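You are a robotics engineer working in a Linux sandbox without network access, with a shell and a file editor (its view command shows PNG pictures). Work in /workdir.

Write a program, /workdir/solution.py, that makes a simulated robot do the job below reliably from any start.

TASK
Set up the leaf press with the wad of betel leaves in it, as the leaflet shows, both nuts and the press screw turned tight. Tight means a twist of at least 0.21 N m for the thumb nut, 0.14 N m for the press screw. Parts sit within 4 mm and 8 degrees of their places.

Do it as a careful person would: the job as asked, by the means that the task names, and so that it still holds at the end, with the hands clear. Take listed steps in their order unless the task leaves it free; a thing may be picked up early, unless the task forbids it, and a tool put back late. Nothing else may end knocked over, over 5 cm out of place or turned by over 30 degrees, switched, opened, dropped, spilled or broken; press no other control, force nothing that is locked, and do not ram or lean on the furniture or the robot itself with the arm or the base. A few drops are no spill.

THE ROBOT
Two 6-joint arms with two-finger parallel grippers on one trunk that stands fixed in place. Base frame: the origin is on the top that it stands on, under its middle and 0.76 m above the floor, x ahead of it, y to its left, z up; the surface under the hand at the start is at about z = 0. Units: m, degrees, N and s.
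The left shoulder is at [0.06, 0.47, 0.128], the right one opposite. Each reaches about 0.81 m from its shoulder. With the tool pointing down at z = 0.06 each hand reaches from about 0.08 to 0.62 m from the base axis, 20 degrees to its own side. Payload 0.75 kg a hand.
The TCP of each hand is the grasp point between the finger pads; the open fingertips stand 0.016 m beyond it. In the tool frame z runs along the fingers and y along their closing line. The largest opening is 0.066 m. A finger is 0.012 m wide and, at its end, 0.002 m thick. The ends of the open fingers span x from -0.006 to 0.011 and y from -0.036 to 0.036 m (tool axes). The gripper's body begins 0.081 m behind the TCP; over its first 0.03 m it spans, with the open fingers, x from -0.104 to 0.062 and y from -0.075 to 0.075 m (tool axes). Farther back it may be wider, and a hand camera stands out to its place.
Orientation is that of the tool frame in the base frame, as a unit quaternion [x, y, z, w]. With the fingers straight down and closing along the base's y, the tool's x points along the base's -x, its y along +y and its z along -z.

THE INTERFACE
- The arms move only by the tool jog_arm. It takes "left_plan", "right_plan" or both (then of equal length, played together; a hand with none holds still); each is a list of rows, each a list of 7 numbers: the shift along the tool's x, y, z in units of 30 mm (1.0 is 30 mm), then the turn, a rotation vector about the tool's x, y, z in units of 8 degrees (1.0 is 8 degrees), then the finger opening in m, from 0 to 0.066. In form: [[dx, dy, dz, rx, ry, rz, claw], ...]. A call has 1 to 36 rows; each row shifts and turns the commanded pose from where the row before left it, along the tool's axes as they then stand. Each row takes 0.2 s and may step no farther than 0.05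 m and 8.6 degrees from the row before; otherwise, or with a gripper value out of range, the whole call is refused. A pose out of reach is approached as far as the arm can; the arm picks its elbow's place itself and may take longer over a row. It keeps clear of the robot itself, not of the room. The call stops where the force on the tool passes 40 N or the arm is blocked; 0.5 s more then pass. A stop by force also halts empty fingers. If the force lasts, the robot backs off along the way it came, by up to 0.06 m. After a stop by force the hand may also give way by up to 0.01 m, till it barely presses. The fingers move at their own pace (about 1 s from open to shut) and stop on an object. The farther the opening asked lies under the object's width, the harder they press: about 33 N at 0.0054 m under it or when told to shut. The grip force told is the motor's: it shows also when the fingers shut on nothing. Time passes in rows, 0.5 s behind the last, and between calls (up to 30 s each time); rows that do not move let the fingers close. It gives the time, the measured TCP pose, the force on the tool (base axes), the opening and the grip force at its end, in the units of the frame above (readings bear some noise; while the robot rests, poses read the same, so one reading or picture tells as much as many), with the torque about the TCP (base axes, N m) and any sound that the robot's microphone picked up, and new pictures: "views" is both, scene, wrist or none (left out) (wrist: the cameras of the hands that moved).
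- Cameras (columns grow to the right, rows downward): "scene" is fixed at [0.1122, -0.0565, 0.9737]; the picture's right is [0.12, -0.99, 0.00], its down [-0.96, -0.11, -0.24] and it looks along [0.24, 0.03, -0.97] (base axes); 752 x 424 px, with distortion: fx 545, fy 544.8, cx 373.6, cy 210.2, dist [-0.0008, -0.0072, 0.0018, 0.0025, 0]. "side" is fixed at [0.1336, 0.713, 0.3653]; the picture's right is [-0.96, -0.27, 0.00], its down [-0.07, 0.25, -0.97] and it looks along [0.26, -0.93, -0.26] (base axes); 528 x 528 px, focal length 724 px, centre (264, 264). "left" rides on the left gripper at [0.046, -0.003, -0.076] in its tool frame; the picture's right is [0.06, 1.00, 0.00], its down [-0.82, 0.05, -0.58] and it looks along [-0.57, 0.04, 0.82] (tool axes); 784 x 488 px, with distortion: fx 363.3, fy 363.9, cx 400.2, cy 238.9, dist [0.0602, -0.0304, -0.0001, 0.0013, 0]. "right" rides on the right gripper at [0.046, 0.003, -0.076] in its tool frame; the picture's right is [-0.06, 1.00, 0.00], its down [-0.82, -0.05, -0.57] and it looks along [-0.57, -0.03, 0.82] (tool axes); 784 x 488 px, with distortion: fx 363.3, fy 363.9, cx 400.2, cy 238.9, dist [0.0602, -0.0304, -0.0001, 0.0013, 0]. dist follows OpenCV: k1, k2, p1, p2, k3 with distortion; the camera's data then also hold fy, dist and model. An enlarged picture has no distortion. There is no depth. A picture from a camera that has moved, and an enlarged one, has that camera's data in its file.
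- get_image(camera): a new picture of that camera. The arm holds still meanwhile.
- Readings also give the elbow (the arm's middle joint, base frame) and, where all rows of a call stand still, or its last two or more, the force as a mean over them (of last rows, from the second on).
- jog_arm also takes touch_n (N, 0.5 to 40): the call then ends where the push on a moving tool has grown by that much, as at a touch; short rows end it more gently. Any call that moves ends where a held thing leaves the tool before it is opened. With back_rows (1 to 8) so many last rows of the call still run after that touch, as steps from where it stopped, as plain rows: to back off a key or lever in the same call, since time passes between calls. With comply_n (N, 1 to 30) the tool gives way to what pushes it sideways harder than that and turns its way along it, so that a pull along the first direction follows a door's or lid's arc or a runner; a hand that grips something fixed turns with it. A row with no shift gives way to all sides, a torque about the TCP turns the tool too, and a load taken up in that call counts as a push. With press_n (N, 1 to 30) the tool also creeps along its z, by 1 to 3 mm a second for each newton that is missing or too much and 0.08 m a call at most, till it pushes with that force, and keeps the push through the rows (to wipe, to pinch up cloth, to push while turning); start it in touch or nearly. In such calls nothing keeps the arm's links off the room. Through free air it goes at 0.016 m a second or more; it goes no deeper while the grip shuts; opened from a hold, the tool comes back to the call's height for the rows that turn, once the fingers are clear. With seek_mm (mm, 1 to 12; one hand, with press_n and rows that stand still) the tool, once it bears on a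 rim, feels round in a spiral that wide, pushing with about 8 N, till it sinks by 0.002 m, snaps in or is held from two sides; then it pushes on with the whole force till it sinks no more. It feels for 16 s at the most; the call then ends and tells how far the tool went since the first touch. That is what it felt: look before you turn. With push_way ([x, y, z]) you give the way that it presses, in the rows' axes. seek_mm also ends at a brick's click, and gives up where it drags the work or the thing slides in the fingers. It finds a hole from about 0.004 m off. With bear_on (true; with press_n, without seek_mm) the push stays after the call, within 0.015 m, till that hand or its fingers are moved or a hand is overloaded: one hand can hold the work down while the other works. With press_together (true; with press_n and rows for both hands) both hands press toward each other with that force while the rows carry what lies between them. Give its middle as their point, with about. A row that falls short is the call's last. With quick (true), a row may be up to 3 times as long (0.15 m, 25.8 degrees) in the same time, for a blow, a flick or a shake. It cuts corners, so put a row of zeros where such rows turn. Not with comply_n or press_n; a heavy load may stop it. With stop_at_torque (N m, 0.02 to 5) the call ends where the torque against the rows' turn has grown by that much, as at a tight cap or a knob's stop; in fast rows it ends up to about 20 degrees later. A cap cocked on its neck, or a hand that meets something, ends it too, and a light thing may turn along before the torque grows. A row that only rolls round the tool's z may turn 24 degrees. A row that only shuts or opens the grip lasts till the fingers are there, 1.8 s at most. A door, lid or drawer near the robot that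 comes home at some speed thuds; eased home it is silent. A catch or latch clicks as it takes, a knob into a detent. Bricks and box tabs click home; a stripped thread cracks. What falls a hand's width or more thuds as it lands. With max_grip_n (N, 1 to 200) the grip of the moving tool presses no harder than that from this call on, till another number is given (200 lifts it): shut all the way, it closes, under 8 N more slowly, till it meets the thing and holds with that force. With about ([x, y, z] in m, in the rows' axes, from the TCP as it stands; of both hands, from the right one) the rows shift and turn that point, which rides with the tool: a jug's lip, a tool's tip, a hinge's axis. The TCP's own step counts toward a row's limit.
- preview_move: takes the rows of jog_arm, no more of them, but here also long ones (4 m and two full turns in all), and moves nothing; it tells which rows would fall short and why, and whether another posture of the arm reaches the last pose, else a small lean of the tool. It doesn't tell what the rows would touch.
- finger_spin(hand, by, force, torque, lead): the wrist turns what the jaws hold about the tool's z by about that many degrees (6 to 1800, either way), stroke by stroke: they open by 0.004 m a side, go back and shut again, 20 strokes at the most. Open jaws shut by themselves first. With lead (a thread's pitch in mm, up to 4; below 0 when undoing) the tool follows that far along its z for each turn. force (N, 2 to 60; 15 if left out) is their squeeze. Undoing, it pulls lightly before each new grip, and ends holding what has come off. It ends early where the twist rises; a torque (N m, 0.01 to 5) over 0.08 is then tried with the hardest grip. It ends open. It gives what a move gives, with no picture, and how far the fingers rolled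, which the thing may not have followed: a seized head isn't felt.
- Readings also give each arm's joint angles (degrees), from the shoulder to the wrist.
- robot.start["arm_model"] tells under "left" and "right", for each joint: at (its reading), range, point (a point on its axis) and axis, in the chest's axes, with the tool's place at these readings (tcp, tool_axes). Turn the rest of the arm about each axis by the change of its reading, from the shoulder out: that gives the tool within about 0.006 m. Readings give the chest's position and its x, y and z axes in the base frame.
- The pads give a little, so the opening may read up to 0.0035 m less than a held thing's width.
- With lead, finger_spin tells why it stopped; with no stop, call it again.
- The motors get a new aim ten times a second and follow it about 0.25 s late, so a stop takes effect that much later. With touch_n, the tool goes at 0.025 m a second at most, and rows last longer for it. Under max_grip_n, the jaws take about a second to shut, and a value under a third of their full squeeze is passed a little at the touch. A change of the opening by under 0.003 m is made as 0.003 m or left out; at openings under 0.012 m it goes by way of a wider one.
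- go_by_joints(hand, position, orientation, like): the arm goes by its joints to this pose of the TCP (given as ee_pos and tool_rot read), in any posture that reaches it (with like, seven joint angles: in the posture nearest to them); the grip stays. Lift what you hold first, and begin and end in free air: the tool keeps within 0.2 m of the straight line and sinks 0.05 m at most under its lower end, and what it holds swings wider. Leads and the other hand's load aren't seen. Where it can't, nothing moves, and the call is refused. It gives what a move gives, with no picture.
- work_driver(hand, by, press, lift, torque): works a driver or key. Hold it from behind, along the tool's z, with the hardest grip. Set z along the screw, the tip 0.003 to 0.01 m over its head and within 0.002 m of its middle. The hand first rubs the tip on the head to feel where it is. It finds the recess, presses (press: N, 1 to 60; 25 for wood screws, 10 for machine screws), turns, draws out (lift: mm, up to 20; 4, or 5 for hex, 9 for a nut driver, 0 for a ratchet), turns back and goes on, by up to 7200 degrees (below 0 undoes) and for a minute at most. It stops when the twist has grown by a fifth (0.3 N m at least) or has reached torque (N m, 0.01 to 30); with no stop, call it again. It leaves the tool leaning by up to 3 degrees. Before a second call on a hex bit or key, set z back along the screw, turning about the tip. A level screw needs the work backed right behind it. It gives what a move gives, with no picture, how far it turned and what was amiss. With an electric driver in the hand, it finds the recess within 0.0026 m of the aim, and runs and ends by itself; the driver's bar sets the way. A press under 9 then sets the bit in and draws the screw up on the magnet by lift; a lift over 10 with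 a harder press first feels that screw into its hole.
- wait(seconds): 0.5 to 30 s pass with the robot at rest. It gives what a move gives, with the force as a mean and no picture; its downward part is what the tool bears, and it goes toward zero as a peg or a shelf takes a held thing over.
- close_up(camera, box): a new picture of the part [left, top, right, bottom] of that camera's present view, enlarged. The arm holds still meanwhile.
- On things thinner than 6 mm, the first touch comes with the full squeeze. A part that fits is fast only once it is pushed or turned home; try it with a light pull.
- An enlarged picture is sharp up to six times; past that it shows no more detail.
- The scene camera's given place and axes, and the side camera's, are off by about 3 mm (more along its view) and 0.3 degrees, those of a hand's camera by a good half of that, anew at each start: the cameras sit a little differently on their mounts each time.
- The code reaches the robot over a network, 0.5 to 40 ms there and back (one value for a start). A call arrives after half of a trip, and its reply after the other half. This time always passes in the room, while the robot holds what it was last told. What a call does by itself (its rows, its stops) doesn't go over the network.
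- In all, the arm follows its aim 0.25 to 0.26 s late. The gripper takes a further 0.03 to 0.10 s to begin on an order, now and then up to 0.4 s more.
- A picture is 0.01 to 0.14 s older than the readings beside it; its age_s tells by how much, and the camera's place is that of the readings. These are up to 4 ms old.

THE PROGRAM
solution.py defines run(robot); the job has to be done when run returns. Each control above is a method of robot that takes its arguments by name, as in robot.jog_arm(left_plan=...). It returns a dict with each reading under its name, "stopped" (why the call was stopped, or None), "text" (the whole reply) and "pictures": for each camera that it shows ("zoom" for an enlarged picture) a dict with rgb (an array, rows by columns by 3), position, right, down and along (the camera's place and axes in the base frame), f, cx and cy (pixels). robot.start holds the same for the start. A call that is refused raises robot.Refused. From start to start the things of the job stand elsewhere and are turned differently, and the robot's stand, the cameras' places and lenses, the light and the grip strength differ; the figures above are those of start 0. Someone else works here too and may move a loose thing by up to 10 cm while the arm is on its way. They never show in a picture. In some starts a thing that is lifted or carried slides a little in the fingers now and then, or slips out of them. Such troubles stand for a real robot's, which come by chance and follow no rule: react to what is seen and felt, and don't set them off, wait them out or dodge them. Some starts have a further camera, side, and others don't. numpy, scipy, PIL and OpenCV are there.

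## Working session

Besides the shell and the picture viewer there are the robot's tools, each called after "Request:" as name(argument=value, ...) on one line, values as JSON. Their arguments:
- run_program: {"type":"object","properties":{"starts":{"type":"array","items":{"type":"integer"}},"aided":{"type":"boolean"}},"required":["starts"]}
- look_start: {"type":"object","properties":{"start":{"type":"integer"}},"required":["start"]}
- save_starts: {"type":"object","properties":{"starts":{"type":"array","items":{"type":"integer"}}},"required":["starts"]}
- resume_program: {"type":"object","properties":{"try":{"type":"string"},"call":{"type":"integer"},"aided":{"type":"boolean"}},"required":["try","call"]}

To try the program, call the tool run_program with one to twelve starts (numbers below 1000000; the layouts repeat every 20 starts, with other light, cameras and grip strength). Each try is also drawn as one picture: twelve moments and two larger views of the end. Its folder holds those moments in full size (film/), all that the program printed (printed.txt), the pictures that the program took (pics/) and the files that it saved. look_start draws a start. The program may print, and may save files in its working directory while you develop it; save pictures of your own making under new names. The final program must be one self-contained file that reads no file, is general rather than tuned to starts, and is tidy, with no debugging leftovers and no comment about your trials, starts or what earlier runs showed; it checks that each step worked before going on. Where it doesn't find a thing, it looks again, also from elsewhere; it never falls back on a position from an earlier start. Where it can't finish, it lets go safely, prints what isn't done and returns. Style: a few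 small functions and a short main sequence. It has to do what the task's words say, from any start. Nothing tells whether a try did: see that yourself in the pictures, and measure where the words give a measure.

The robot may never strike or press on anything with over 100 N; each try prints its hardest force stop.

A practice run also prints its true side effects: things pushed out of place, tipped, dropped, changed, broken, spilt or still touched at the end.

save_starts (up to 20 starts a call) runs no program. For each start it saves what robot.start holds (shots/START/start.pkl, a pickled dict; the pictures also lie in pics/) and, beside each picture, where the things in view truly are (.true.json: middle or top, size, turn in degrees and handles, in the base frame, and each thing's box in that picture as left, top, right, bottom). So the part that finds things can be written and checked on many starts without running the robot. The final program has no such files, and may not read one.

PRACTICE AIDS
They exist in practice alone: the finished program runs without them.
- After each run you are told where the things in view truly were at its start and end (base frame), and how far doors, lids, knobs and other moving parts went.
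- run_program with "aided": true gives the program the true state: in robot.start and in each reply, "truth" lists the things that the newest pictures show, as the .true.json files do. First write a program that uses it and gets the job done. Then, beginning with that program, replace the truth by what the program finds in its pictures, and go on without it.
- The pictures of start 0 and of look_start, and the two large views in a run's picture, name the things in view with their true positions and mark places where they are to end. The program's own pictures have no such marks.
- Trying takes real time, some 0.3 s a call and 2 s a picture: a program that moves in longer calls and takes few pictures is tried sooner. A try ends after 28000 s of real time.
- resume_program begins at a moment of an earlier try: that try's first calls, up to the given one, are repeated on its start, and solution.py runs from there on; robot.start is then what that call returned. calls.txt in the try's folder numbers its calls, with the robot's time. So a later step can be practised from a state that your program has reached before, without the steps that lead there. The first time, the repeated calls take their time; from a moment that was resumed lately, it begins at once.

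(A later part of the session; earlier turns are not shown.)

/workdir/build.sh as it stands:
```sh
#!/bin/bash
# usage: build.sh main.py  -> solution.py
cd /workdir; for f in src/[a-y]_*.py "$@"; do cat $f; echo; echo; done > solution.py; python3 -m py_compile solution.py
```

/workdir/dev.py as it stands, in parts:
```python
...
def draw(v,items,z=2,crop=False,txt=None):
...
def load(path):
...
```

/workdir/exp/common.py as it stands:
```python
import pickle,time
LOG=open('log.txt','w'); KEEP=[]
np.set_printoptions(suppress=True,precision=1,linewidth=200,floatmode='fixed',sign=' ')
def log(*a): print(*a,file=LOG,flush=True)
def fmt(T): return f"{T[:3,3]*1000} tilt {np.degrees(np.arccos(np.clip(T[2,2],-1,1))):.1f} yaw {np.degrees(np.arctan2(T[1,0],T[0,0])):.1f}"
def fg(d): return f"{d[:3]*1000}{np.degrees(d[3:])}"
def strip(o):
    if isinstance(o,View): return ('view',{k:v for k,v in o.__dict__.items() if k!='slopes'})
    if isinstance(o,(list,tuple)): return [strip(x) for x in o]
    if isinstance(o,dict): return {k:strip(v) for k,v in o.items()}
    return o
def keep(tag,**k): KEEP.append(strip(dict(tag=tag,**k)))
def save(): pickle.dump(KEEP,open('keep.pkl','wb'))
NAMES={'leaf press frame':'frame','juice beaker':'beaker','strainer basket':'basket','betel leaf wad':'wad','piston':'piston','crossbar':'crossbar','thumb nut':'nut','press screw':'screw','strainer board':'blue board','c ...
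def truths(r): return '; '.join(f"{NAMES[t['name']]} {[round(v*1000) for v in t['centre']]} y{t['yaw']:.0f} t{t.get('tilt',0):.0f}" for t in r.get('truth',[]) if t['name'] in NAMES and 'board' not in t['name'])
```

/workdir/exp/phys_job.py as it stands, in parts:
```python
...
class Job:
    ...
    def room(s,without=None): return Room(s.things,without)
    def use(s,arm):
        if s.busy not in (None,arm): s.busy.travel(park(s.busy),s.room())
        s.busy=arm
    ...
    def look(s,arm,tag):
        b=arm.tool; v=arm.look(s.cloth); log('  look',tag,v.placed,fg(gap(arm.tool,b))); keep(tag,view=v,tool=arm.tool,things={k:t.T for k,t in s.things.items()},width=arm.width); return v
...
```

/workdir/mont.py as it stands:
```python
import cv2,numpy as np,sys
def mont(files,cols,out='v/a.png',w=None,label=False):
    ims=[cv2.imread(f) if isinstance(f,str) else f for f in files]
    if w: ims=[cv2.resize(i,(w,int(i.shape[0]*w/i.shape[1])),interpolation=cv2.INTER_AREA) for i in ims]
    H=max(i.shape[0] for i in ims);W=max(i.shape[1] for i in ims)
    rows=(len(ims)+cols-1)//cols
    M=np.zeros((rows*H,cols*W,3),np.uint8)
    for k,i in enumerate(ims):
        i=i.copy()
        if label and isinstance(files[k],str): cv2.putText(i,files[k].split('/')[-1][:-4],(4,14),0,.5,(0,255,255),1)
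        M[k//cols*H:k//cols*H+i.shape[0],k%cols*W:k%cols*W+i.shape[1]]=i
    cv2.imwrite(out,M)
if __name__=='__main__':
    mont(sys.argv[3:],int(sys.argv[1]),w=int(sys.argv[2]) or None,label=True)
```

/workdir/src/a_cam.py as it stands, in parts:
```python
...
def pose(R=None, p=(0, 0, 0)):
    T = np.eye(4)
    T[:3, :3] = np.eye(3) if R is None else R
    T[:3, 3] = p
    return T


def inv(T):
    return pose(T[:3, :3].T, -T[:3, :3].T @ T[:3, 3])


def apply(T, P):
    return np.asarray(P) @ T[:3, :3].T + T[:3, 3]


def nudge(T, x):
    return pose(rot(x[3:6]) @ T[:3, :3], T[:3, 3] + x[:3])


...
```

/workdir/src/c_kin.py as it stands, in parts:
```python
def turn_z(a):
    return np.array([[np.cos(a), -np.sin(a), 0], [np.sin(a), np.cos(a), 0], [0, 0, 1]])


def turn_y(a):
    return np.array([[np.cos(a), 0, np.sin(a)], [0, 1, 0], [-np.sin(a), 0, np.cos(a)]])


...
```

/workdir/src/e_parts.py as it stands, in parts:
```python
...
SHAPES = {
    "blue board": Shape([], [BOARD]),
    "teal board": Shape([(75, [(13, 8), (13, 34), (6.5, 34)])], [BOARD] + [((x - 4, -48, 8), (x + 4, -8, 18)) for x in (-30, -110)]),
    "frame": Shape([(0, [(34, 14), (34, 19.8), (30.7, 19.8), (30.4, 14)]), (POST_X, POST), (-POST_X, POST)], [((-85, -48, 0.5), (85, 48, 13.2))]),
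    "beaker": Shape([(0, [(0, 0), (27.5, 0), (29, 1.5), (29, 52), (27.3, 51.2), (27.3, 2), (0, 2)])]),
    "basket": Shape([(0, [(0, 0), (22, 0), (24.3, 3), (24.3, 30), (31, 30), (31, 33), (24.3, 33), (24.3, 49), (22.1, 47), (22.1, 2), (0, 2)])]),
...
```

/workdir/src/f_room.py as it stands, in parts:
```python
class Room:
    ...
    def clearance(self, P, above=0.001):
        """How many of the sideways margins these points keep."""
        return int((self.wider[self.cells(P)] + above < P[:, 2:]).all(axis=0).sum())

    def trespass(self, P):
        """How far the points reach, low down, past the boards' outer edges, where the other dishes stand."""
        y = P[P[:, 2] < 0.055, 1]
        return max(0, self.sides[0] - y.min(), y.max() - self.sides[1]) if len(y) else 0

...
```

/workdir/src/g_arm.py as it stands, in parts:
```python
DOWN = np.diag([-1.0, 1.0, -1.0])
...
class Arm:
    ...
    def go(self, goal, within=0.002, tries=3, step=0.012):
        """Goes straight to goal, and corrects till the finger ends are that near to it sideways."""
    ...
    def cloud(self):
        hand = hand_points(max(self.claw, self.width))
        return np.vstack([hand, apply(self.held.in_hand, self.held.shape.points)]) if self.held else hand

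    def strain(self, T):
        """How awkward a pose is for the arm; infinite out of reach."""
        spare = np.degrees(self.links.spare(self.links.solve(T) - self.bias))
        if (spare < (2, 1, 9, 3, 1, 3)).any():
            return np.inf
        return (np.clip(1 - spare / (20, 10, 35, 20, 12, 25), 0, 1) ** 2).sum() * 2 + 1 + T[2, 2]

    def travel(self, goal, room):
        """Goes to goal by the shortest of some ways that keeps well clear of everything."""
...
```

Request:
run_program(starts=[23], aided=true)

```text
start 23: the program crashed; ended at 222 s after 130 calls; force stops 0; side effects: none; picture: runs/015_start23/film.png
truly, at the start (base frame, m): leaf press frame middle [0.301, -0.004, 0.072], turned -87.0 degrees; juice beaker middle [0.169, 0.159, 0.034], turned -13.0 degrees; strainer basket middle [0.29, 0.196, 0.033], turned -89.0 degrees; betel leaf wad middle [0.381, 0.227, 0.017], turned -175.0 degrees; piston middle [0.421, 0.168, 0.03], turned -72.0 degrees; crossbar middle [0.235, -0.216, 0.025], turned 0.0 degrees; thumb nut middle [0.263, -0.126, 0.008], turned 175.0 degrees; thumb nut middle [0.437, -0.183, 0.015], turned -162.0 degrees; press screw middle [0.351, -0.145, 0.029], turned 126.0 degrees; strainer board middle [0.315, 0.196, 0.004], turned -89.0 degrees; crossbar board middle [0.305, -0.188, 0.017], turned -90.0 degrees; steel cup of fennel seeds middle [0.33, -0.3, 0.02], turned -90.0 degrees; fresh betel leaf middle [0.347, 0.366, 0.005], its own corners [[0.309, 0.405, 0.005], [0.295, 0.356, 0.006], [0.352, 0.34, 0.005], [0.366, 0.387, 0.004]], 100% lying open; steel cup of rock sugar middle [0.42, -0.305, 0.02], turned -90.0 degrees; fresh betel leaf middle [0.271, 0.405, 0.005], its own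 corners [[0.247, 0.348, 0.004], [0.305, 0.354, 0.005], [0.275, 0.47, 0.004], [0.271, 0.47, 0.004]], 100% lying open; steel thali middle [0.32, 0.41, 0.012], turned -90.0 degrees
truly, at the end (base frame, m): leaf press frame middle [0.301, -0.005, 0.072], turned -88.0 degrees; juice beaker middle [0.169, 0.159, 0.034], turned -13.0 degrees; strainer basket middle [0.29, 0.196, 0.033], turned -89.0 degrees; betel leaf wad middle [0.381, 0.227, 0.017], turned -175.0 degrees; piston middle [0.421, 0.168, 0.03], turned -72.0 degrees; crossbar middle [0.303, -0.006, 0.124], turned -88.0 degrees; thumb nut middle [0.271, -0.113, 0.007], turned -166.0 degrees; thumb nut middle [0.447, -0.207, 0.015], turned -167.0 degrees; press screw middle [0.29, -0.184, 0.029], turned 171.0 degrees; crossbar board middle [0.311, -0.202, 0.017], turned -95.0 degrees; steel cup of rock sugar middle [0.42, -0.305, 0.02], turned -90.0 degrees; steel cup of fennel seeds middle [0.33, -0.3, 0.02], turned -90.0 degrees; steel cup of cardamom pods middle [0.365, -0.385, 0.02], turned -90.0 degrees; leaflet middle [0.603, -0.069, 0.133], turned -90.0 degrees; honey jar middle [0.55, -0.43, 0.048], turned -102.0 degrees; lid middle [0.55, -0.43, 0.093], turned -102.0 degrees
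Traceback (most recent call last):
  File "solution.py", line 1063, in run
    g,G=s.move(R,'screw',at(.129),.003,(0,),False)
        ~~~~~~^^^^^^^^^^^^^^^^^^^^^^^^^^^^^^^^^^^^
  File "solution.py", line 1039, in move
    th=s.things[name]; views=s.inspect(arm,th)
                             ~~~~~~~~~^^^^^^^^
  File "solution.py", line 976, in inspect
    arm.travel(T,room); views.append(s.look(arm,'inspect '+th.kind))
    ~~~~~~~~~~^^^^^^^^
  File "solution.py", line 802, in travel
    raise Trouble(f"the {self.side} arm finds no clear way")
<run_path>.Trouble: the right arm finds no clear way
```

```bash
cd /workdir && sed -n '23,$p' runs/015_start23/log.txt | cut -c1-420 | sed 's/beaker \[169.*piston \[421, 168, 30\] y-72 t0//' | grep -v '^  look'
```

```text
  lifted 0.0299
  in hand [-0.7  0.0 -0.7][-1.1  0.5 -0.5] 0.58 0.68
  frame here [-0.2 -0.4 -0.0][-0.0 -0.0 -0.2] 0.69 0.11
  hover miss [-0.8 -0.2  0.9][-0.2  0.5  0.2]
  in hand [ 0.1  0.1 -0.1][-0.4  0.2 -0.1] 0.57 0.68
  frame here [-0.1 -0.3 -0.0][-0.0 -0.0 -0.1] 0.66 0.11
  hover miss [ 0.9  0.0  2.5][ 0.2 -0.3 -0.3]
  sink 25 [-0.9 -1.0 25.3][-0.4  0.3  0.3] [ 5.7 10.4 -2.1]
  sink 21 [ 0.3 -0.7 25.1][-0.3 -0.1  0.2] [ 5.1  9.4 -1.4]
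  sink 17 [ 0.5 -0.6 21.7][-0.2 -0.2  0.1] [ 3.1  7.9 -0.7]
  sink 7 [ 0.6 -0.9 12.7][-0.1 -0.3  0.1] [ 3.3  6.9 -0.3]
  sink -3 [ 0.5 -0.2  7.3][ 0.4 -0.5  0.1] [ 2.0  4.0 -0.6]
  sink -4 [ 0.5 -0.1  7.1][ 0.4 -0.5  0.1] [ 1.3  1.3 -0.1]
  seek None [0.0001, -0.0029, -0.0007] [ 0.7 -3.0 -0.5][ 2.4 -0.9 -0.2]
frame [301, -5, 72] y-88 t0; ; crossbar [302, -6, 124] y-88 t0; nut [263, -127, 8] y175 t10; nut [437, -183, 15] y-162 t0; screw [352, -145, 29] y34 t90
  relaxed [ 1.8 -1.9 -0.8][ 4.8 -1.9 -0.7]
after [ 1.3 -2.2 -0.3][ 1.0 -0.1 -0.2] 0.65 0.67
TRUTH frame [301, -5, 72] y-88 t0; ; crossbar [303, -6, 124] y-88 t0; nut [263, -127, 8] y175 t10; nut [437, -183, 15] y-162 t0; screw [352, -145, 29] y34 t90
inspect nut [ 441.5 -181.5    8.9] tilt 10.8 yaw 0.9 0.47 1.0 0.92
plan nut 0.06405436247926596 right 0 [ 441.5 -181.5    8.9] tilt 10.8 yaw 0.9 [306.2 -63.4 141.2] tilt 0.0 yaw 2.2
pre [ 441.4 -181.3    9.2] tilt 11.6 yaw 0.9 0.37
  at grasp [-0.0 -0.3 -1.2][-0.0 -0.3  0.1]
  shut 0.0 16.6 [ 1.3  0.9  0.1][ 0.3 -0.0 -0.1]
  lifted 0.0
  in hand [-0.2 -0.4 -0.0][-0.1 -0.8  0.0] 0.07 0.32
  frame here [ 2.7 -1.0 -0.0][-0.0  0.0  0.5] 0.4 0.11
  hover miss [-0.1 -2.2 -0.5][-0.6  0.0 -0.0]
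  in hand [ 1.5  0.3  0.5][-0.6 -2.9 -0.0] 0.13 0.4
  frame here [ 1.9 -0.3  0.0][ 0.0  0.0  0.5] 0.57 0.29
  hover miss [-0.5  1.0 -1.2][ 0.2  0.1 -0.1]
  sink 2 [ 1.8  1.1  4.4][ 0.1 -0.4  0.1] [-0.5  0.2  1.5]
  sink -2 [ 1.8  0.8  0.1][ 0.0 -0.2  0.1] [ 1.6  2.3  3.0]
  sink -4 [ 1.2 -0.2 -3.2][-0.2 -0.2  0.0] [ 2.6  3.1  2.8]
  seek stopped in row 4 (right hand): it sank and bears again, or is held from two sides; the commanded pose is now the measured one [-0.0022, -0.0069, -0.0063] [ -2.2  -5.6 -19.2][ 0.2 -0.3 -0.6]
frame [301, -5, 72] y-88 t0; ; crossbar [303, -6, 124] y-88 t0; nut [263, -126, 8] y175 t10; nut [440, -184, 15] y-162 t0; screw [281, -174, 29] y174 t90
SPIN {'stopped': 'the jaws are shut, and hold nothing', 'clock': 146.8, 'fingers rolled': 0.0, 'strokes': 0}
0]]
fingers rolled: 0.0
strokes: 0
stopped: the jaws are shut, and hold nothing
tool at [ -5.3  -5.7 -19.5][ 0.3 -0.8 -0.3] 0.0
frame [301, -5, 72] y-88 t0; ; crossbar [303, -6, 124] y-88 t0; nut [263, -126, 8] y175 t10; nut [440, -184, 15] y-162 t0; screw [281, -174, 29] y174 t90
SPIN {'stopped': 'the jaws are shut, and hold nothing', 'clock': 148.8, 'fingers rolled': 0.0, 'strokes': 0}
0]]
fingers rolled: 0.0
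strokes: 0
stopped: the jaws are shut, and hold nothing
tool at [ -5.3  -5.7 -19.5][ 0.3 -0.8 -0.3] 0.0
frame [301, -5, 72] y-88 t0; ; crossbar [303, -6, 124] y-88 t0; nut [263, -126, 8] y175 t10; nut [440, -184, 15] y-162 t0; screw [281, -174, 29] y174 t90
SPIN {'stopped': 'the jaws are shut, and hold nothing', 'clock': 150.8, 'fingers rolled': 0.0, 'strokes': 0}
0]]
fingers rolled: 0.0
strokes: 0
stopped: the jaws are shut, and hold nothing
tool at [ -5.2  -5.7 -19.4][ 0.3 -0.8 -0.3] 0.0
frame [301, -5, 72] y-88 t0; ; crossbar [303, -6, 124] y-88 t0; nut [263, -126, 8] y175 t10; nut [440, -184, 15] y-162 t0; screw [281, -174, 29] y174 t90
inspect screw [ 333.3 -120.4   25.5] tilt 86.8 yaw -47.1 0.02 0.29 0.0
plan screw 0.7346160399440332 right 45 [ 333.3 -120.4   25.5] tilt 86.8 yaw 132.9 [ 382.1 -186.6   10.0] tilt 0.0 yaw -45.2
pre [ 332.4 -121.4   26.8] tilt 88.6 yaw 140.3 0.07
  at grasp [ 0.3  0.1  1.8][-0.0  0.1  0.1]
  shut 0.0 23.4 [-1.8  2.8  0.2][ 0.3  0.4 -0.2]
  lifted 0.0
  in hand [-0.3 -0.2 -0.3][-0.1  1.0 -0.2] 0.13 0.36
  frame here [-0.6  0.9 -0.0][ 0.0  0.0 -0.7] 0.48 0.13
  hover miss [-0.1 -0.2  0.3][ 0.1  0.2  0.0]
  in hand [ 0.7 -0.0 -0.2][-0.2 -0.3 -0.2] 0.11 0.36
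  frame here [-0.1  1.2 -0.0][ 0.0  0.0 -1.2] 0.5 0.1
  hover miss [-0.3  1.6  0.6][ 0.3  0.0  0.1]
  sink 24 [-0.2 -0.2 26.2][-0.4 -0.2 -0.3] [ 8.0  3.3 -1.0]
  sink 20 [ 0.0 -0.2 26.1][-0.2 -0.4 -0.1] [ 2.2  0.2  0.4]
  sink 16 [  0.7   0.4  24.8][-0.1 -0.8 -0.1] [ 2.4  0.6  2.1]
  sink 6 [  0.3   0.7  16.6][-0.2 -1.1 -0.2] [ 2.3  0.5  3.1]
  sink -4 [ 1.0  0.8  7.0][-0.2 -1.1 -0.2] [ 1.2  1.4  2.3]
  seek None [0.0048, -0.0011, -0.0039] [  5.7  -1.0 -23.2][ 0.5 -0.9 -1.0]
frame [301, -5, 72] y-88 t0; ; crossbar [303, -6, 124] y-88 t0; nut [264, -122, 8] y179 t9; nut [443, -180, 15] y-162 t0; screw [282, -170, 29] y174 t90
  relaxed [  9.5   9.3 -23.5][ 2.9 -1.1 -1.1]
after [-0.5  2.7  0.1][ 2.0 -1.5  0.0] 0.09 0.73
TRUTH frame [301, -5, 72] y-88 t0; ; crossbar [303, -6, 124] y-88 t0; nut [271, -113, 7] y-166 t0; nut [447, -207, 15] y-167 t0; screw [290, -184, 29] y171 t90
```

View /workdir/runs/015_start23/film.png

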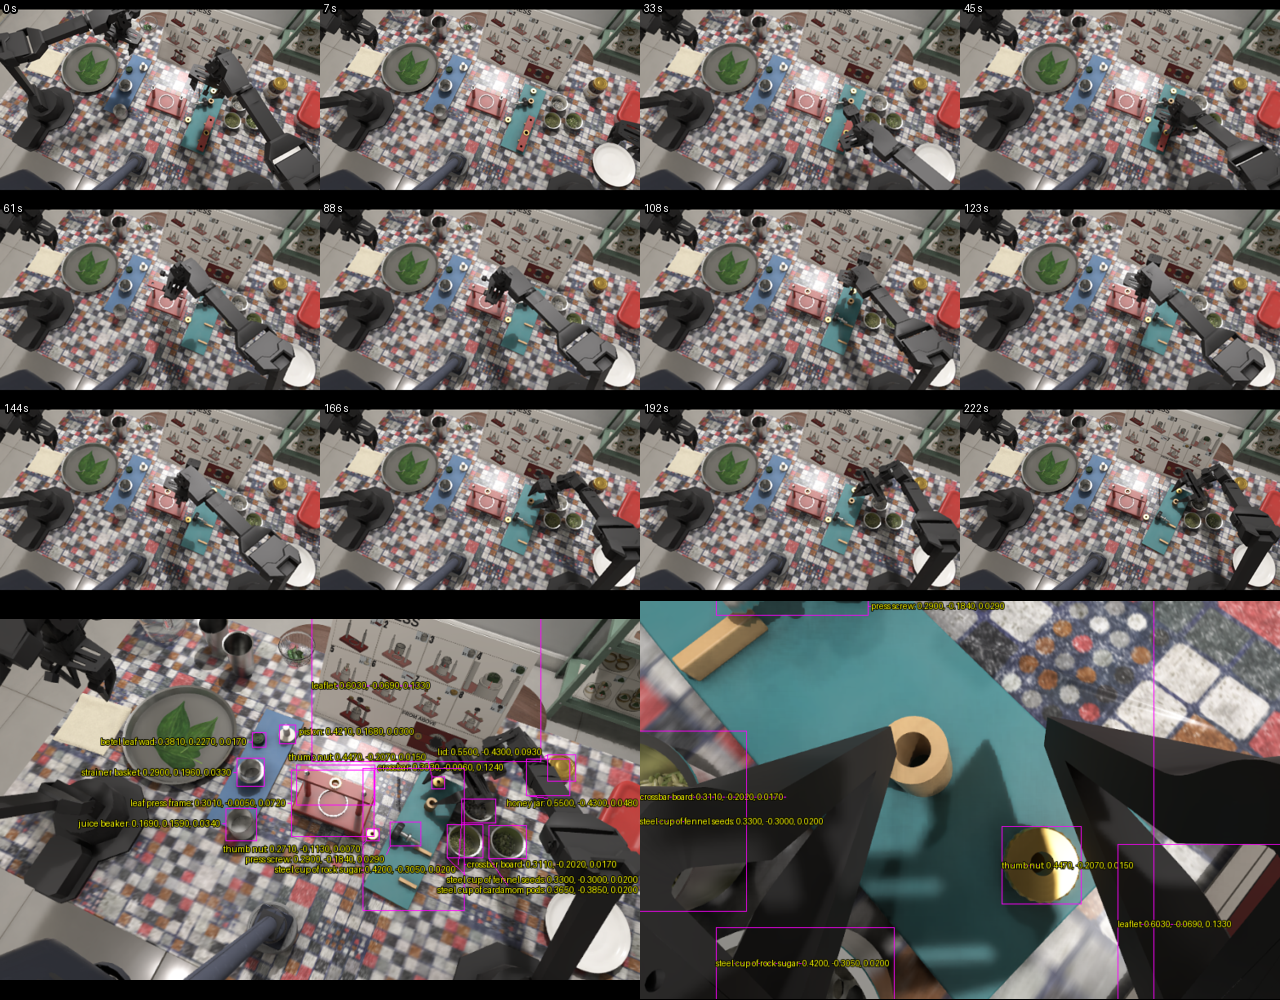

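```bash
cd /workdir && grep -n 'look' runs/015_start23/log.txt | sed -n '9,16p'; cat > /tmp/w.py <<'EOF'
from dev import *
K=load('runs/015_start23/keep.pkl')
ims=[]
for k in K:
    if k['tag'] in('inspect nut','pre nut'):
        v=k['view']; 
        T=k['things']['nut2']
        print(k['tag'],v.T[:3,3]*1000,v.told[:3,3]*1000,k['tool'][:3,3]*1000,T[:3,3]*1000,k['width'])
        ims.append(draw(v,[(SHAPES['nut'],T),(SHAPES['teal board'],k['things']['teal board'])],1))
        if k['tag']=='pre nut': ims.append(draw(v,[(SHAPES['nut'],T)],6,488))
mont(ims,2)
EOF
./py /tmp/w.py
```

```text
42:  look put crossbar True [-0.1  0.0  0.1][ 0.1  0.0 -0.0]
45:  look inspect nut True [-0.1 -0.3 -1.5][-0.1  0.1 -0.0]
46:  look inspect nut True [ 3.5 -1.6 -6.0][ 1.6  1.9  0.2]
49:  look pre nut True [ 9.6  4.7  5.3][ 0.3  6.1  0.4]
54:  look hover nut True [ 7.7  0.4 -4.2][-0.5 -5.2 -3.7]
58:  look hover nut True [-2.2 -4.2  4.2][ 1.3  0.4 -0.2]
66:  look seated nut True [-3.2 -0.2 -0.2][-0.0 -0.5  0.3]
89:  look spun True [-5.8  0.3  0.2][-0.0 -2.7 -0.4]
inspect nut [446.73 -83.58 154.76] [443.20 -78.60 147.50] [ 444.17 -127.72   78.63] [ 441.75 -181.65    4.89] 0.0389
inspect nut [ 397.83 -166.24  175.08] [ 385.70 -159.70  173.80] [ 413.39 -170.40   88.53] [ 441.75 -181.65    4.89] 0.0389
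pre nut [ 391.25 -168.30  147.50] [ 366.10 -166.70  139.70] [ 440.93 -173.48   75.00] [ 441.53 -181.50    8.94] 0.0389
```

View /workdir/v/a.png

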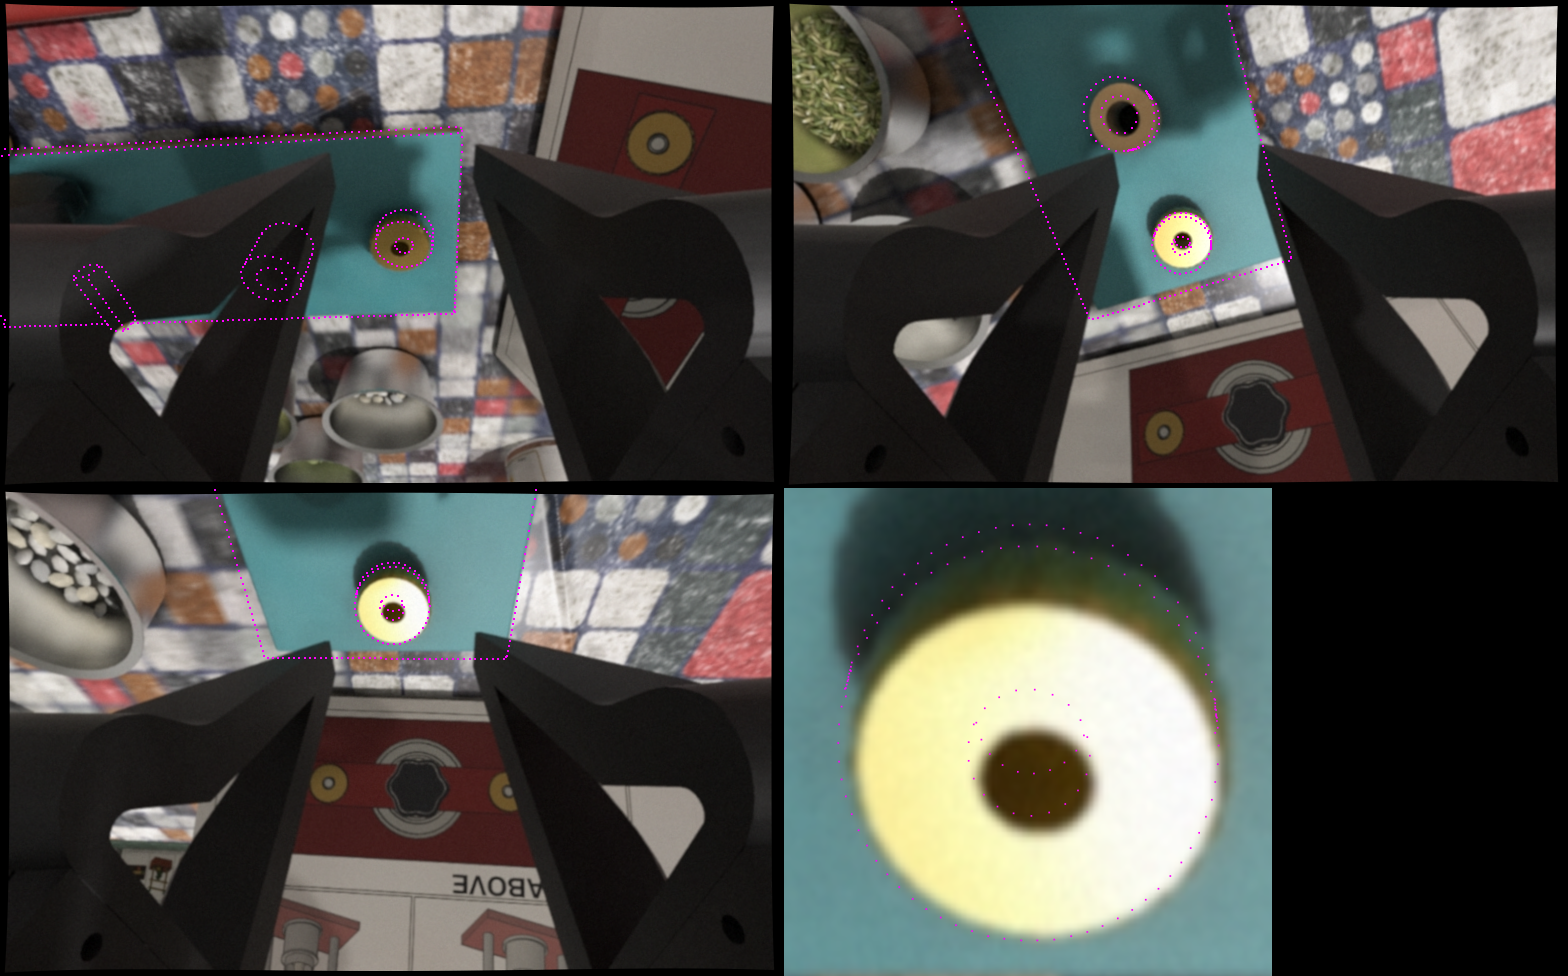

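```bash
cd /workdir && cat exp/collect.py; cat > /tmp/w.py <<'EOF'
from dev import *
d=pickle.load(open('runs/006_start23/data.pkl','rb'))
print(type(d), d.keys() if isinstance(d,dict) else len(d))
for k,v in (d.items() if isinstance(d,dict) else enumerate(d)):
    print(k,type(v),(list(v.keys())[:12] if isinstance(v,dict) else len(v)))
for s in (3,4,11):
    st=pickle.load(open(f'shots/{s}/start.pkl','rb')); print(st['chest position'],st['chest axes'],st['arm_model']['right']['point'][1], st['pictures']['right']['f'])
EOF
./py /tmp/w.py | cut -c1-250; ls runs/*/data.pkl
```

```text
import pickle
def run(robot):
    L,R=Arm(robot,'left'),Arm(robot,'right')
    out={'start':robot.start,'hand':[]}
    for a,s in ((L,1),(R,-1)):
        a.move(pose(a.tool[:3,:3],[*a.tool[:2,3],.27])); a.move(downward(0,[.25,s*.47,.27]))
    r=robot.get_image(camera='scene'); sc=View(r['pictures']['scene'])
    truth=list(r['truth'])
    zs=[close_up(robot,'scene',sc,np.array([x,y,0]),.135) for x in (.2,.42) for y in (-.22,0,.22)]
    zs=[z for z in zs if z]
    out['scene']=[sc]+zs; out['truth']=truth
    L.cloth=R.cloth=Cloth([sc]+zs)
    for a,s,names in ((L,1,('juice beaker','strainer basket','betel leaf wad','piston','leaf press frame')),(R,-1,('crossbar','thumb nut','press screw'))):
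        for t in truth:
            if t['name'] in names:
                c=np.array(t['centre']); yaw=0 if t['name']!='crossbar' else np.radians((t['yaw']+90)%180-90)
                a.move(downward(yaw,[*(c[:2]-.05*np.array([np.cos(yaw),np.sin(yaw)])),.185]),rest=2)
                v=a.look(); z=a.zoom(c,.1 if t['name'] in('crossbar','leaf press frame') else .06)
                out['hand'].append((t,a.side,v,z,a.q,a.bias.copy(),a.eye))
        a.move(downward(0,[.25,s*.47,.27]))
    def strip(o):
        if isinstance(o,View): return ('view',{k:v for k,v in o.__dict__.items() if k!='slopes'})
        if isinstance(o,(list,tuple)): return [strip(x) for x in o]
        return o
    pickle.dump({k:strip(v) for k,v in out.items()},open('data.pkl','wb'))
<class 'dict'> dict_keys(['start', 'hand', 'scene', 'truth'])
start <class 'dict'> ['stopped', 'text', 'clock', 'left_ee_pos', 'left_tool_rot', 'left_ft_force', 'left_moment', 'left_grip_width', 'left_finger_force', 'left_joint angles', 'left_elbow', 'right_ee_pos']
hand <class 'list'> 9
scene <class 'list'> 7
truth <class 'list'> 16
[0.0001, -0.0001, 0.1281] [[1.0, -0.0002, 0.0], [0.0002, 1.0, 0.0], [0.0, 0.0, 1.0]] [0.06, -0.47, 0.0] 363.3
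[0.0001, -0.0002, 0.128] [[1.0, -0.0002, 0.0], [0.0002, 1.0, 0.0], [0.0, 0.0, 1.0]] [0.06, -0.47, 0.0] 363.3
[0.0, 0.0001, 0.1279] [[1.0, -0.0002, 0.0], [0.0002, 1.0, 0.0], [0.0, 0.0, 1.0]] [0.06, -0.47, 0.0] 363.3
runs/006_start21/data.pkl
runs/006_start23/data.pkl
runs/006_start24/data.pkl
runs/006_start25/data.pkl
runs/006_start27/data.pkl
runs/006_start28/data.pkl
```

```bash
cd /workdir && cat > exp/calib.py <<'EOF'
def run(robot):
    try:
        s=Job(robot); rng=np.random.default_rng(1); room=s.room()
        keep('start',start={k:v for k,v in robot.start.items() if k not in('pictures','truth')},eyes=[a.eye for a in s.arms],told=[inv(pose(Rotation.from_quat(robot.start[a.side+'_tool_rot']).as_matrix(),robot.start[a.side+'_ee_pos']))@a.lens.told for a in s.arms])
        for arm,sg in zip(s.arms,(1,-1)):
            s.use(arm); n=0
            while n<22:
                p=np.array([rng.uniform(.12,.42),sg*rng.uniform(-.08,.26),rng.uniform(.03,.2)])
                lean=rng.choice([0,0,0,.3,-.3,.7,-.7])
                T=pose(turn_z(rng.uniform(0,6.28))@turn_y(lean)@DOWN,p); P=apply(T,arm.cloud())
                if arm.strain(T)==np.inf or room.clearance(P,.03)<4 or room.trespass(P) or (T@arm.eye)[2,2]>-.6: continue
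                try: arm.travel(T,room)
                except Trouble: continue
                n+=1
                for k in range(2 if n%4==0 else 1):
                    if k: arm.go(nudge(arm.tool,np.r_[rng.uniform(-.012,.012,2),.012,rng.uniform(-.05,.05,3)]),.01)
                    v=arm.look(s.cloth); keep('cal',view=v,side=arm.side,q=arm.q,lead=arm.lead,aim=arm.aim,tool=arm.tool,joints=arm.reply[arm.side+'_joint angles'])
    finally: save()
EOF
./build.sh exp/common.py exp/phys_job.py exp/calib.py
```

```text
(no output)
```

Request:
run_program(starts=[23,24,25], aided=true)

```text
start 23: the program ran to its end; ended at 312 s after 123 calls; force stops 0; side effects: none; picture: runs/016_start23/film.png
truly, at the start (base frame, m): leaf press frame middle [0.301, -0.004, 0.072], turned -87.0 degrees; juice beaker middle [0.169, 0.159, 0.034], turned -13.0 degrees; strainer basket middle [0.29, 0.196, 0.033], turned -89.0 degrees; betel leaf wad middle [0.381, 0.227, 0.017], turned -175.0 degrees; piston middle [0.421, 0.168, 0.03], turned -72.0 degrees; crossbar middle [0.235, -0.216, 0.025], turned 0.0 degrees; thumb nut middle [0.263, -0.126, 0.008], turned 175.0 degrees; thumb nut middle [0.437, -0.183, 0.015], turned -162.0 degrees; press screw middle [0.351, -0.145, 0.029], turned 126.0 degrees; strainer board middle [0.315, 0.196, 0.004], turned -89.0 degrees; crossbar board middle [0.305, -0.188, 0.017], turned -90.0 degrees; steel cup of fennel seeds middle [0.33, -0.3, 0.02], turned -90.0 degrees; fresh betel leaf middle [0.347, 0.366, 0.005], its own corners [[0.309, 0.405, 0.005], [0.295, 0.356, 0.006], [0.352, 0.34, 0.005], [0.366, 0.387, 0.004]], 100% lying open; steel cup of rock sugar middle [0.42, -0.305, 0.02], turned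 -90.0 degrees; fresh betel leaf middle [0.271, 0.405, 0.005], its own corners [[0.247, 0.348, 0.004], [0.305, 0.354, 0.005], [0.275, 0.47, 0.004], [0.271, 0.47, 0.004]], 100% lying open; steel thali middle [0.32, 0.41, 0.012], turned -90.0 degrees
truly, at the end (base frame, m): leaf press frame middle [0.301, -0.004, 0.072], turned -87.0 degrees; juice beaker middle [0.169, 0.159, 0.034], turned -13.0 degrees; strainer basket middle [0.29, 0.196, 0.033], turned -89.0 degrees; betel leaf wad middle [0.381, 0.227, 0.017], turned -175.0 degrees; piston middle [0.421, 0.168, 0.03], turned -72.0 degrees; crossbar middle [0.235, -0.216, 0.025], turned 0.0 degrees; thumb nut middle [0.263, -0.126, 0.008], turned 175.0 degrees; thumb nut middle [0.437, -0.183, 0.015], turned -162.0 degrees; press screw middle [0.351, -0.145, 0.029], turned 126.0 degrees; crossbar board middle [0.305, -0.188, 0.017], turned -90.0 degrees; steel cup of fennel seeds middle [0.33, -0.3, 0.02], turned -90.0 degrees; steel cup of rock sugar middle [0.42, -0.305, 0.02], turned -90.0 degrees; steel cup of cardamom pods middle [0.365, -0.385, 0.02], turned -90.0 degrees; fresh betel leaf middle [0.271, 0.405, 0.005], its own corners [[0.247, 0.348, 0.004], [0.305, 0.354, 0.005], [0.275, 0.47, 0.004], [0.271, 0.47, 0.004]], 100% lying open; steel thali middle [0.32, 0.41, 0.012], turned -90.0 degrees; fresh betel leaf middle [0.349, 0.444, 0.005], its own corners [[0.291, 0.461, 0.004], [0.306, 0.402, 0.006], [0.362, 0.412, 0.005], [0.345, 0.479, 0.004]], 100% lying open

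start 24: the program ran to its end; ended at 303 s after 123 calls; force stops 0; side effects: none; picture: runs/016_start24/film.png
truly, at the start (base frame, m): leaf press frame middle [0.265, -0.039, 0.072], turned -61.0 degrees; juice beaker middle [0.173, 0.106, 0.034], turned 91.0 degrees; strainer basket middle [0.258, 0.142, 0.033], turned 53.0 degrees; betel leaf wad middle [0.35, 0.109, 0.017], turned -96.0 degrees; piston middle [0.418, 0.175, 0.03], turned 8.0 degrees; crossbar middle [0.199, -0.301, 0.015], turned 179.0 degrees; thumb nut middle [0.136, -0.2, 0.008], turned 75.0 degrees; thumb nut middle [0.303, -0.227, 0.015], turned -19.0 degrees; press screw middle [0.389, -0.273, 0.029], turned -103.0 degrees; strainer board middle [0.305, 0.15, 0.004], turned -90.0 degrees; crossbar board middle [0.305, -0.238, 0.017], turned -90.0 degrees; steel cup of fennel seeds middle [0.33, -0.35, 0.02], turned -90.0 degrees; fresh betel leaf middle [0.347, 0.316, 0.005], its own corners [[0.309, 0.355, 0.005], [0.295, 0.306, 0.006], [0.352, 0.29, 0.005], [0.366, 0.337, 0.004]], 100% lying open; steel cup of rock sugar middle [0.42, -0.355, 0.02], turned -90.0 degrees; fresh betel leaf middle [0.271, 0.355, 0.005], its own corners [[0.247, 0.298, 0.004], [0.305, 0.304, 0.005], [0.275, 0.42, 0.004], [0.271, 0.42, 0.004]], 100% lying open; steel thali middle [0.32, 0.36, 0.012], turned -90.0 degrees
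truly, at the end (base frame, m): leaf press frame middle [0.265, -0.039, 0.072], turned -61.0 degrees; juice beaker middle [0.173, 0.106, 0.034], turned 91.0 degrees; strainer basket middle [0.258, 0.142, 0.033], turned 53.0 degrees; betel leaf wad middle [0.35, 0.109, 0.017], turned -96.0 degrees; piston middle [0.418, 0.175, 0.03], turned 8.0 degrees; crossbar middle [0.199, -0.301, 0.015], turned 179.0 degrees; thumb nut middle [0.136, -0.2, 0.008], turned 75.0 degrees; thumb nut middle [0.303, -0.227, 0.015], turned -19.0 degrees; press screw middle [0.389, -0.273, 0.029], turned -103.0 degrees; strainer board middle [0.305, 0.15, 0.004], turned -90.0 degrees; leaflet middle [0.595, -0.105, 0.133], turned -92.0 degrees; napkin middle [0.26, 0.585, 0.002], its own corners [[0.183, 0.653, 0.001], [0.182, 0.647, 0.002], [0.187, 0.648, 0.003], [0.189, 0.65, 0.004]], 27% lying open; fresh betel leaf middle [0.349, 0.394, 0.005], its own corners [[0.291, 0.411, 0.004], [0.306, 0.352, 0.006], [0.362, 0.362, 0.005], [0.345, 0.429, 0.004]], 100% lying open; fresh betel leaf middle [0.347, 0.316, 0.005], its own corners [[0.309, 0.355, 0.005], [0.295, 0.306, 0.006], [0.352, 0.29, 0.005], [0.366, 0.337, 0.004]], 100% lying open; fresh betel leaf middle [0.271, 0.355, 0.005], its own corners [[0.247, 0.298, 0.004], [0.305, 0.304, 0.005], [0.275, 0.42, 0.004], [0.271, 0.42, 0.004]], 100% lying open; crossbar board middle [0.305, -0.238, 0.017], turned -90.0 degrees

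start 25: the program ran to its end; ended at 291 s after 122 calls; force stops 0; side effects: none; picture: runs/016_start25/film.png
truly, at the start (base frame, m): leaf press frame middle [0.287, 0.01, 0.072], turned -64.0 degrees; juice beaker middle [0.132, 0.206, 0.032], turned -82.0 degrees; strainer basket middle [0.28, 0.2, 0.033], turned -90.0 degrees; betel leaf wad middle [0.211, 0.195, 0.017], turned -138.0 degrees; piston middle [0.44, 0.164, 0.03], turned -1.0 degrees; crossbar middle [0.236, -0.205, 0.025], turned -5.0 degrees; thumb nut middle [0.196, -0.143, 0.015], turned -95.0 degrees; thumb nut middle [0.312, -0.139, 0.015], turned 158.0 degrees; press screw middle [0.427, -0.166, 0.029], turned 20.0 degrees; crossbar board middle [0.308, -0.183, 0.017], turned -95.0 degrees; strainer board middle [0.305, 0.2, 0.004], turned -90.0 degrees; steel cup of fennel seeds middle [0.33, -0.3, 0.02], turned -90.0 degrees; steel cup of rock sugar middle [0.42, -0.305, 0.02], turned -90.0 degrees; leaflet middle [0.593, -0.03, 0.133], turned -90.0 degrees; fresh betel leaf middle [0.347, 0.366, 0.005], its own corners [[0.309, 0.405, 0.005], [0.295, 0.356, 0.006], [0.352, 0.34, 0.005], [0.366, 0.387, 0.004]], 100% lying open; steel cup of cardamom pods middle [0.365, -0.385, 0.02], turned -90.0 degrees
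truly, at the end (base frame, m): leaf press frame middle [0.287, 0.01, 0.072], turned -64.0 degrees; juice beaker middle [0.132, 0.206, 0.032], turned -82.0 degrees; strainer basket middle [0.28, 0.2, 0.033], turned -90.0 degrees; betel leaf wad middle [0.211, 0.195, 0.017], turned -138.0 degrees; piston middle [0.44, 0.164, 0.03], turned -1.0 degrees; crossbar middle [0.236, -0.205, 0.025], turned -5.0 degrees; thumb nut middle [0.196, -0.143, 0.015], turned -95.0 degrees; thumb nut middle [0.312, -0.139, 0.015], turned 158.0 degrees; press screw middle [0.427, -0.166, 0.029], turned 20.0 degrees; strainer board middle [0.305, 0.2, 0.004], turned -90.0 degrees; crossbar board middle [0.308, -0.183, 0.017], turned -95.0 degrees; fresh betel leaf middle [0.271, 0.405, 0.005], its own corners [[0.247, 0.348, 0.004], [0.305, 0.354, 0.005], [0.275, 0.47, 0.004], [0.271, 0.47, 0.004]], 100% lying open; steel thali middle [0.32, 0.41, 0.012], turned -90.0 degrees; fresh betel leaf middle [0.349, 0.444, 0.005], its own corners [[0.291, 0.461, 0.004], [0.306, 0.402, 0.006], [0.362, 0.412, 0.005], [0.345, 0.479, 0.004]], 100% lying open; fresh betel leaf middle [0.347, 0.366, 0.005], its own corners [[0.309, 0.405, 0.005], [0.295, 0.356, 0.006], [0.352, 0.34, 0.005], [0.366, 0.387, 0.004]], 100% lying open; napkin middle [0.26, 0.635, 0.002], its own corners [[0.183, 0.703, 0.001], [0.182, 0.697, 0.002], [0.187, 0.698, 0.003], [0.189, 0.7, 0.004]], 27% lying open
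```

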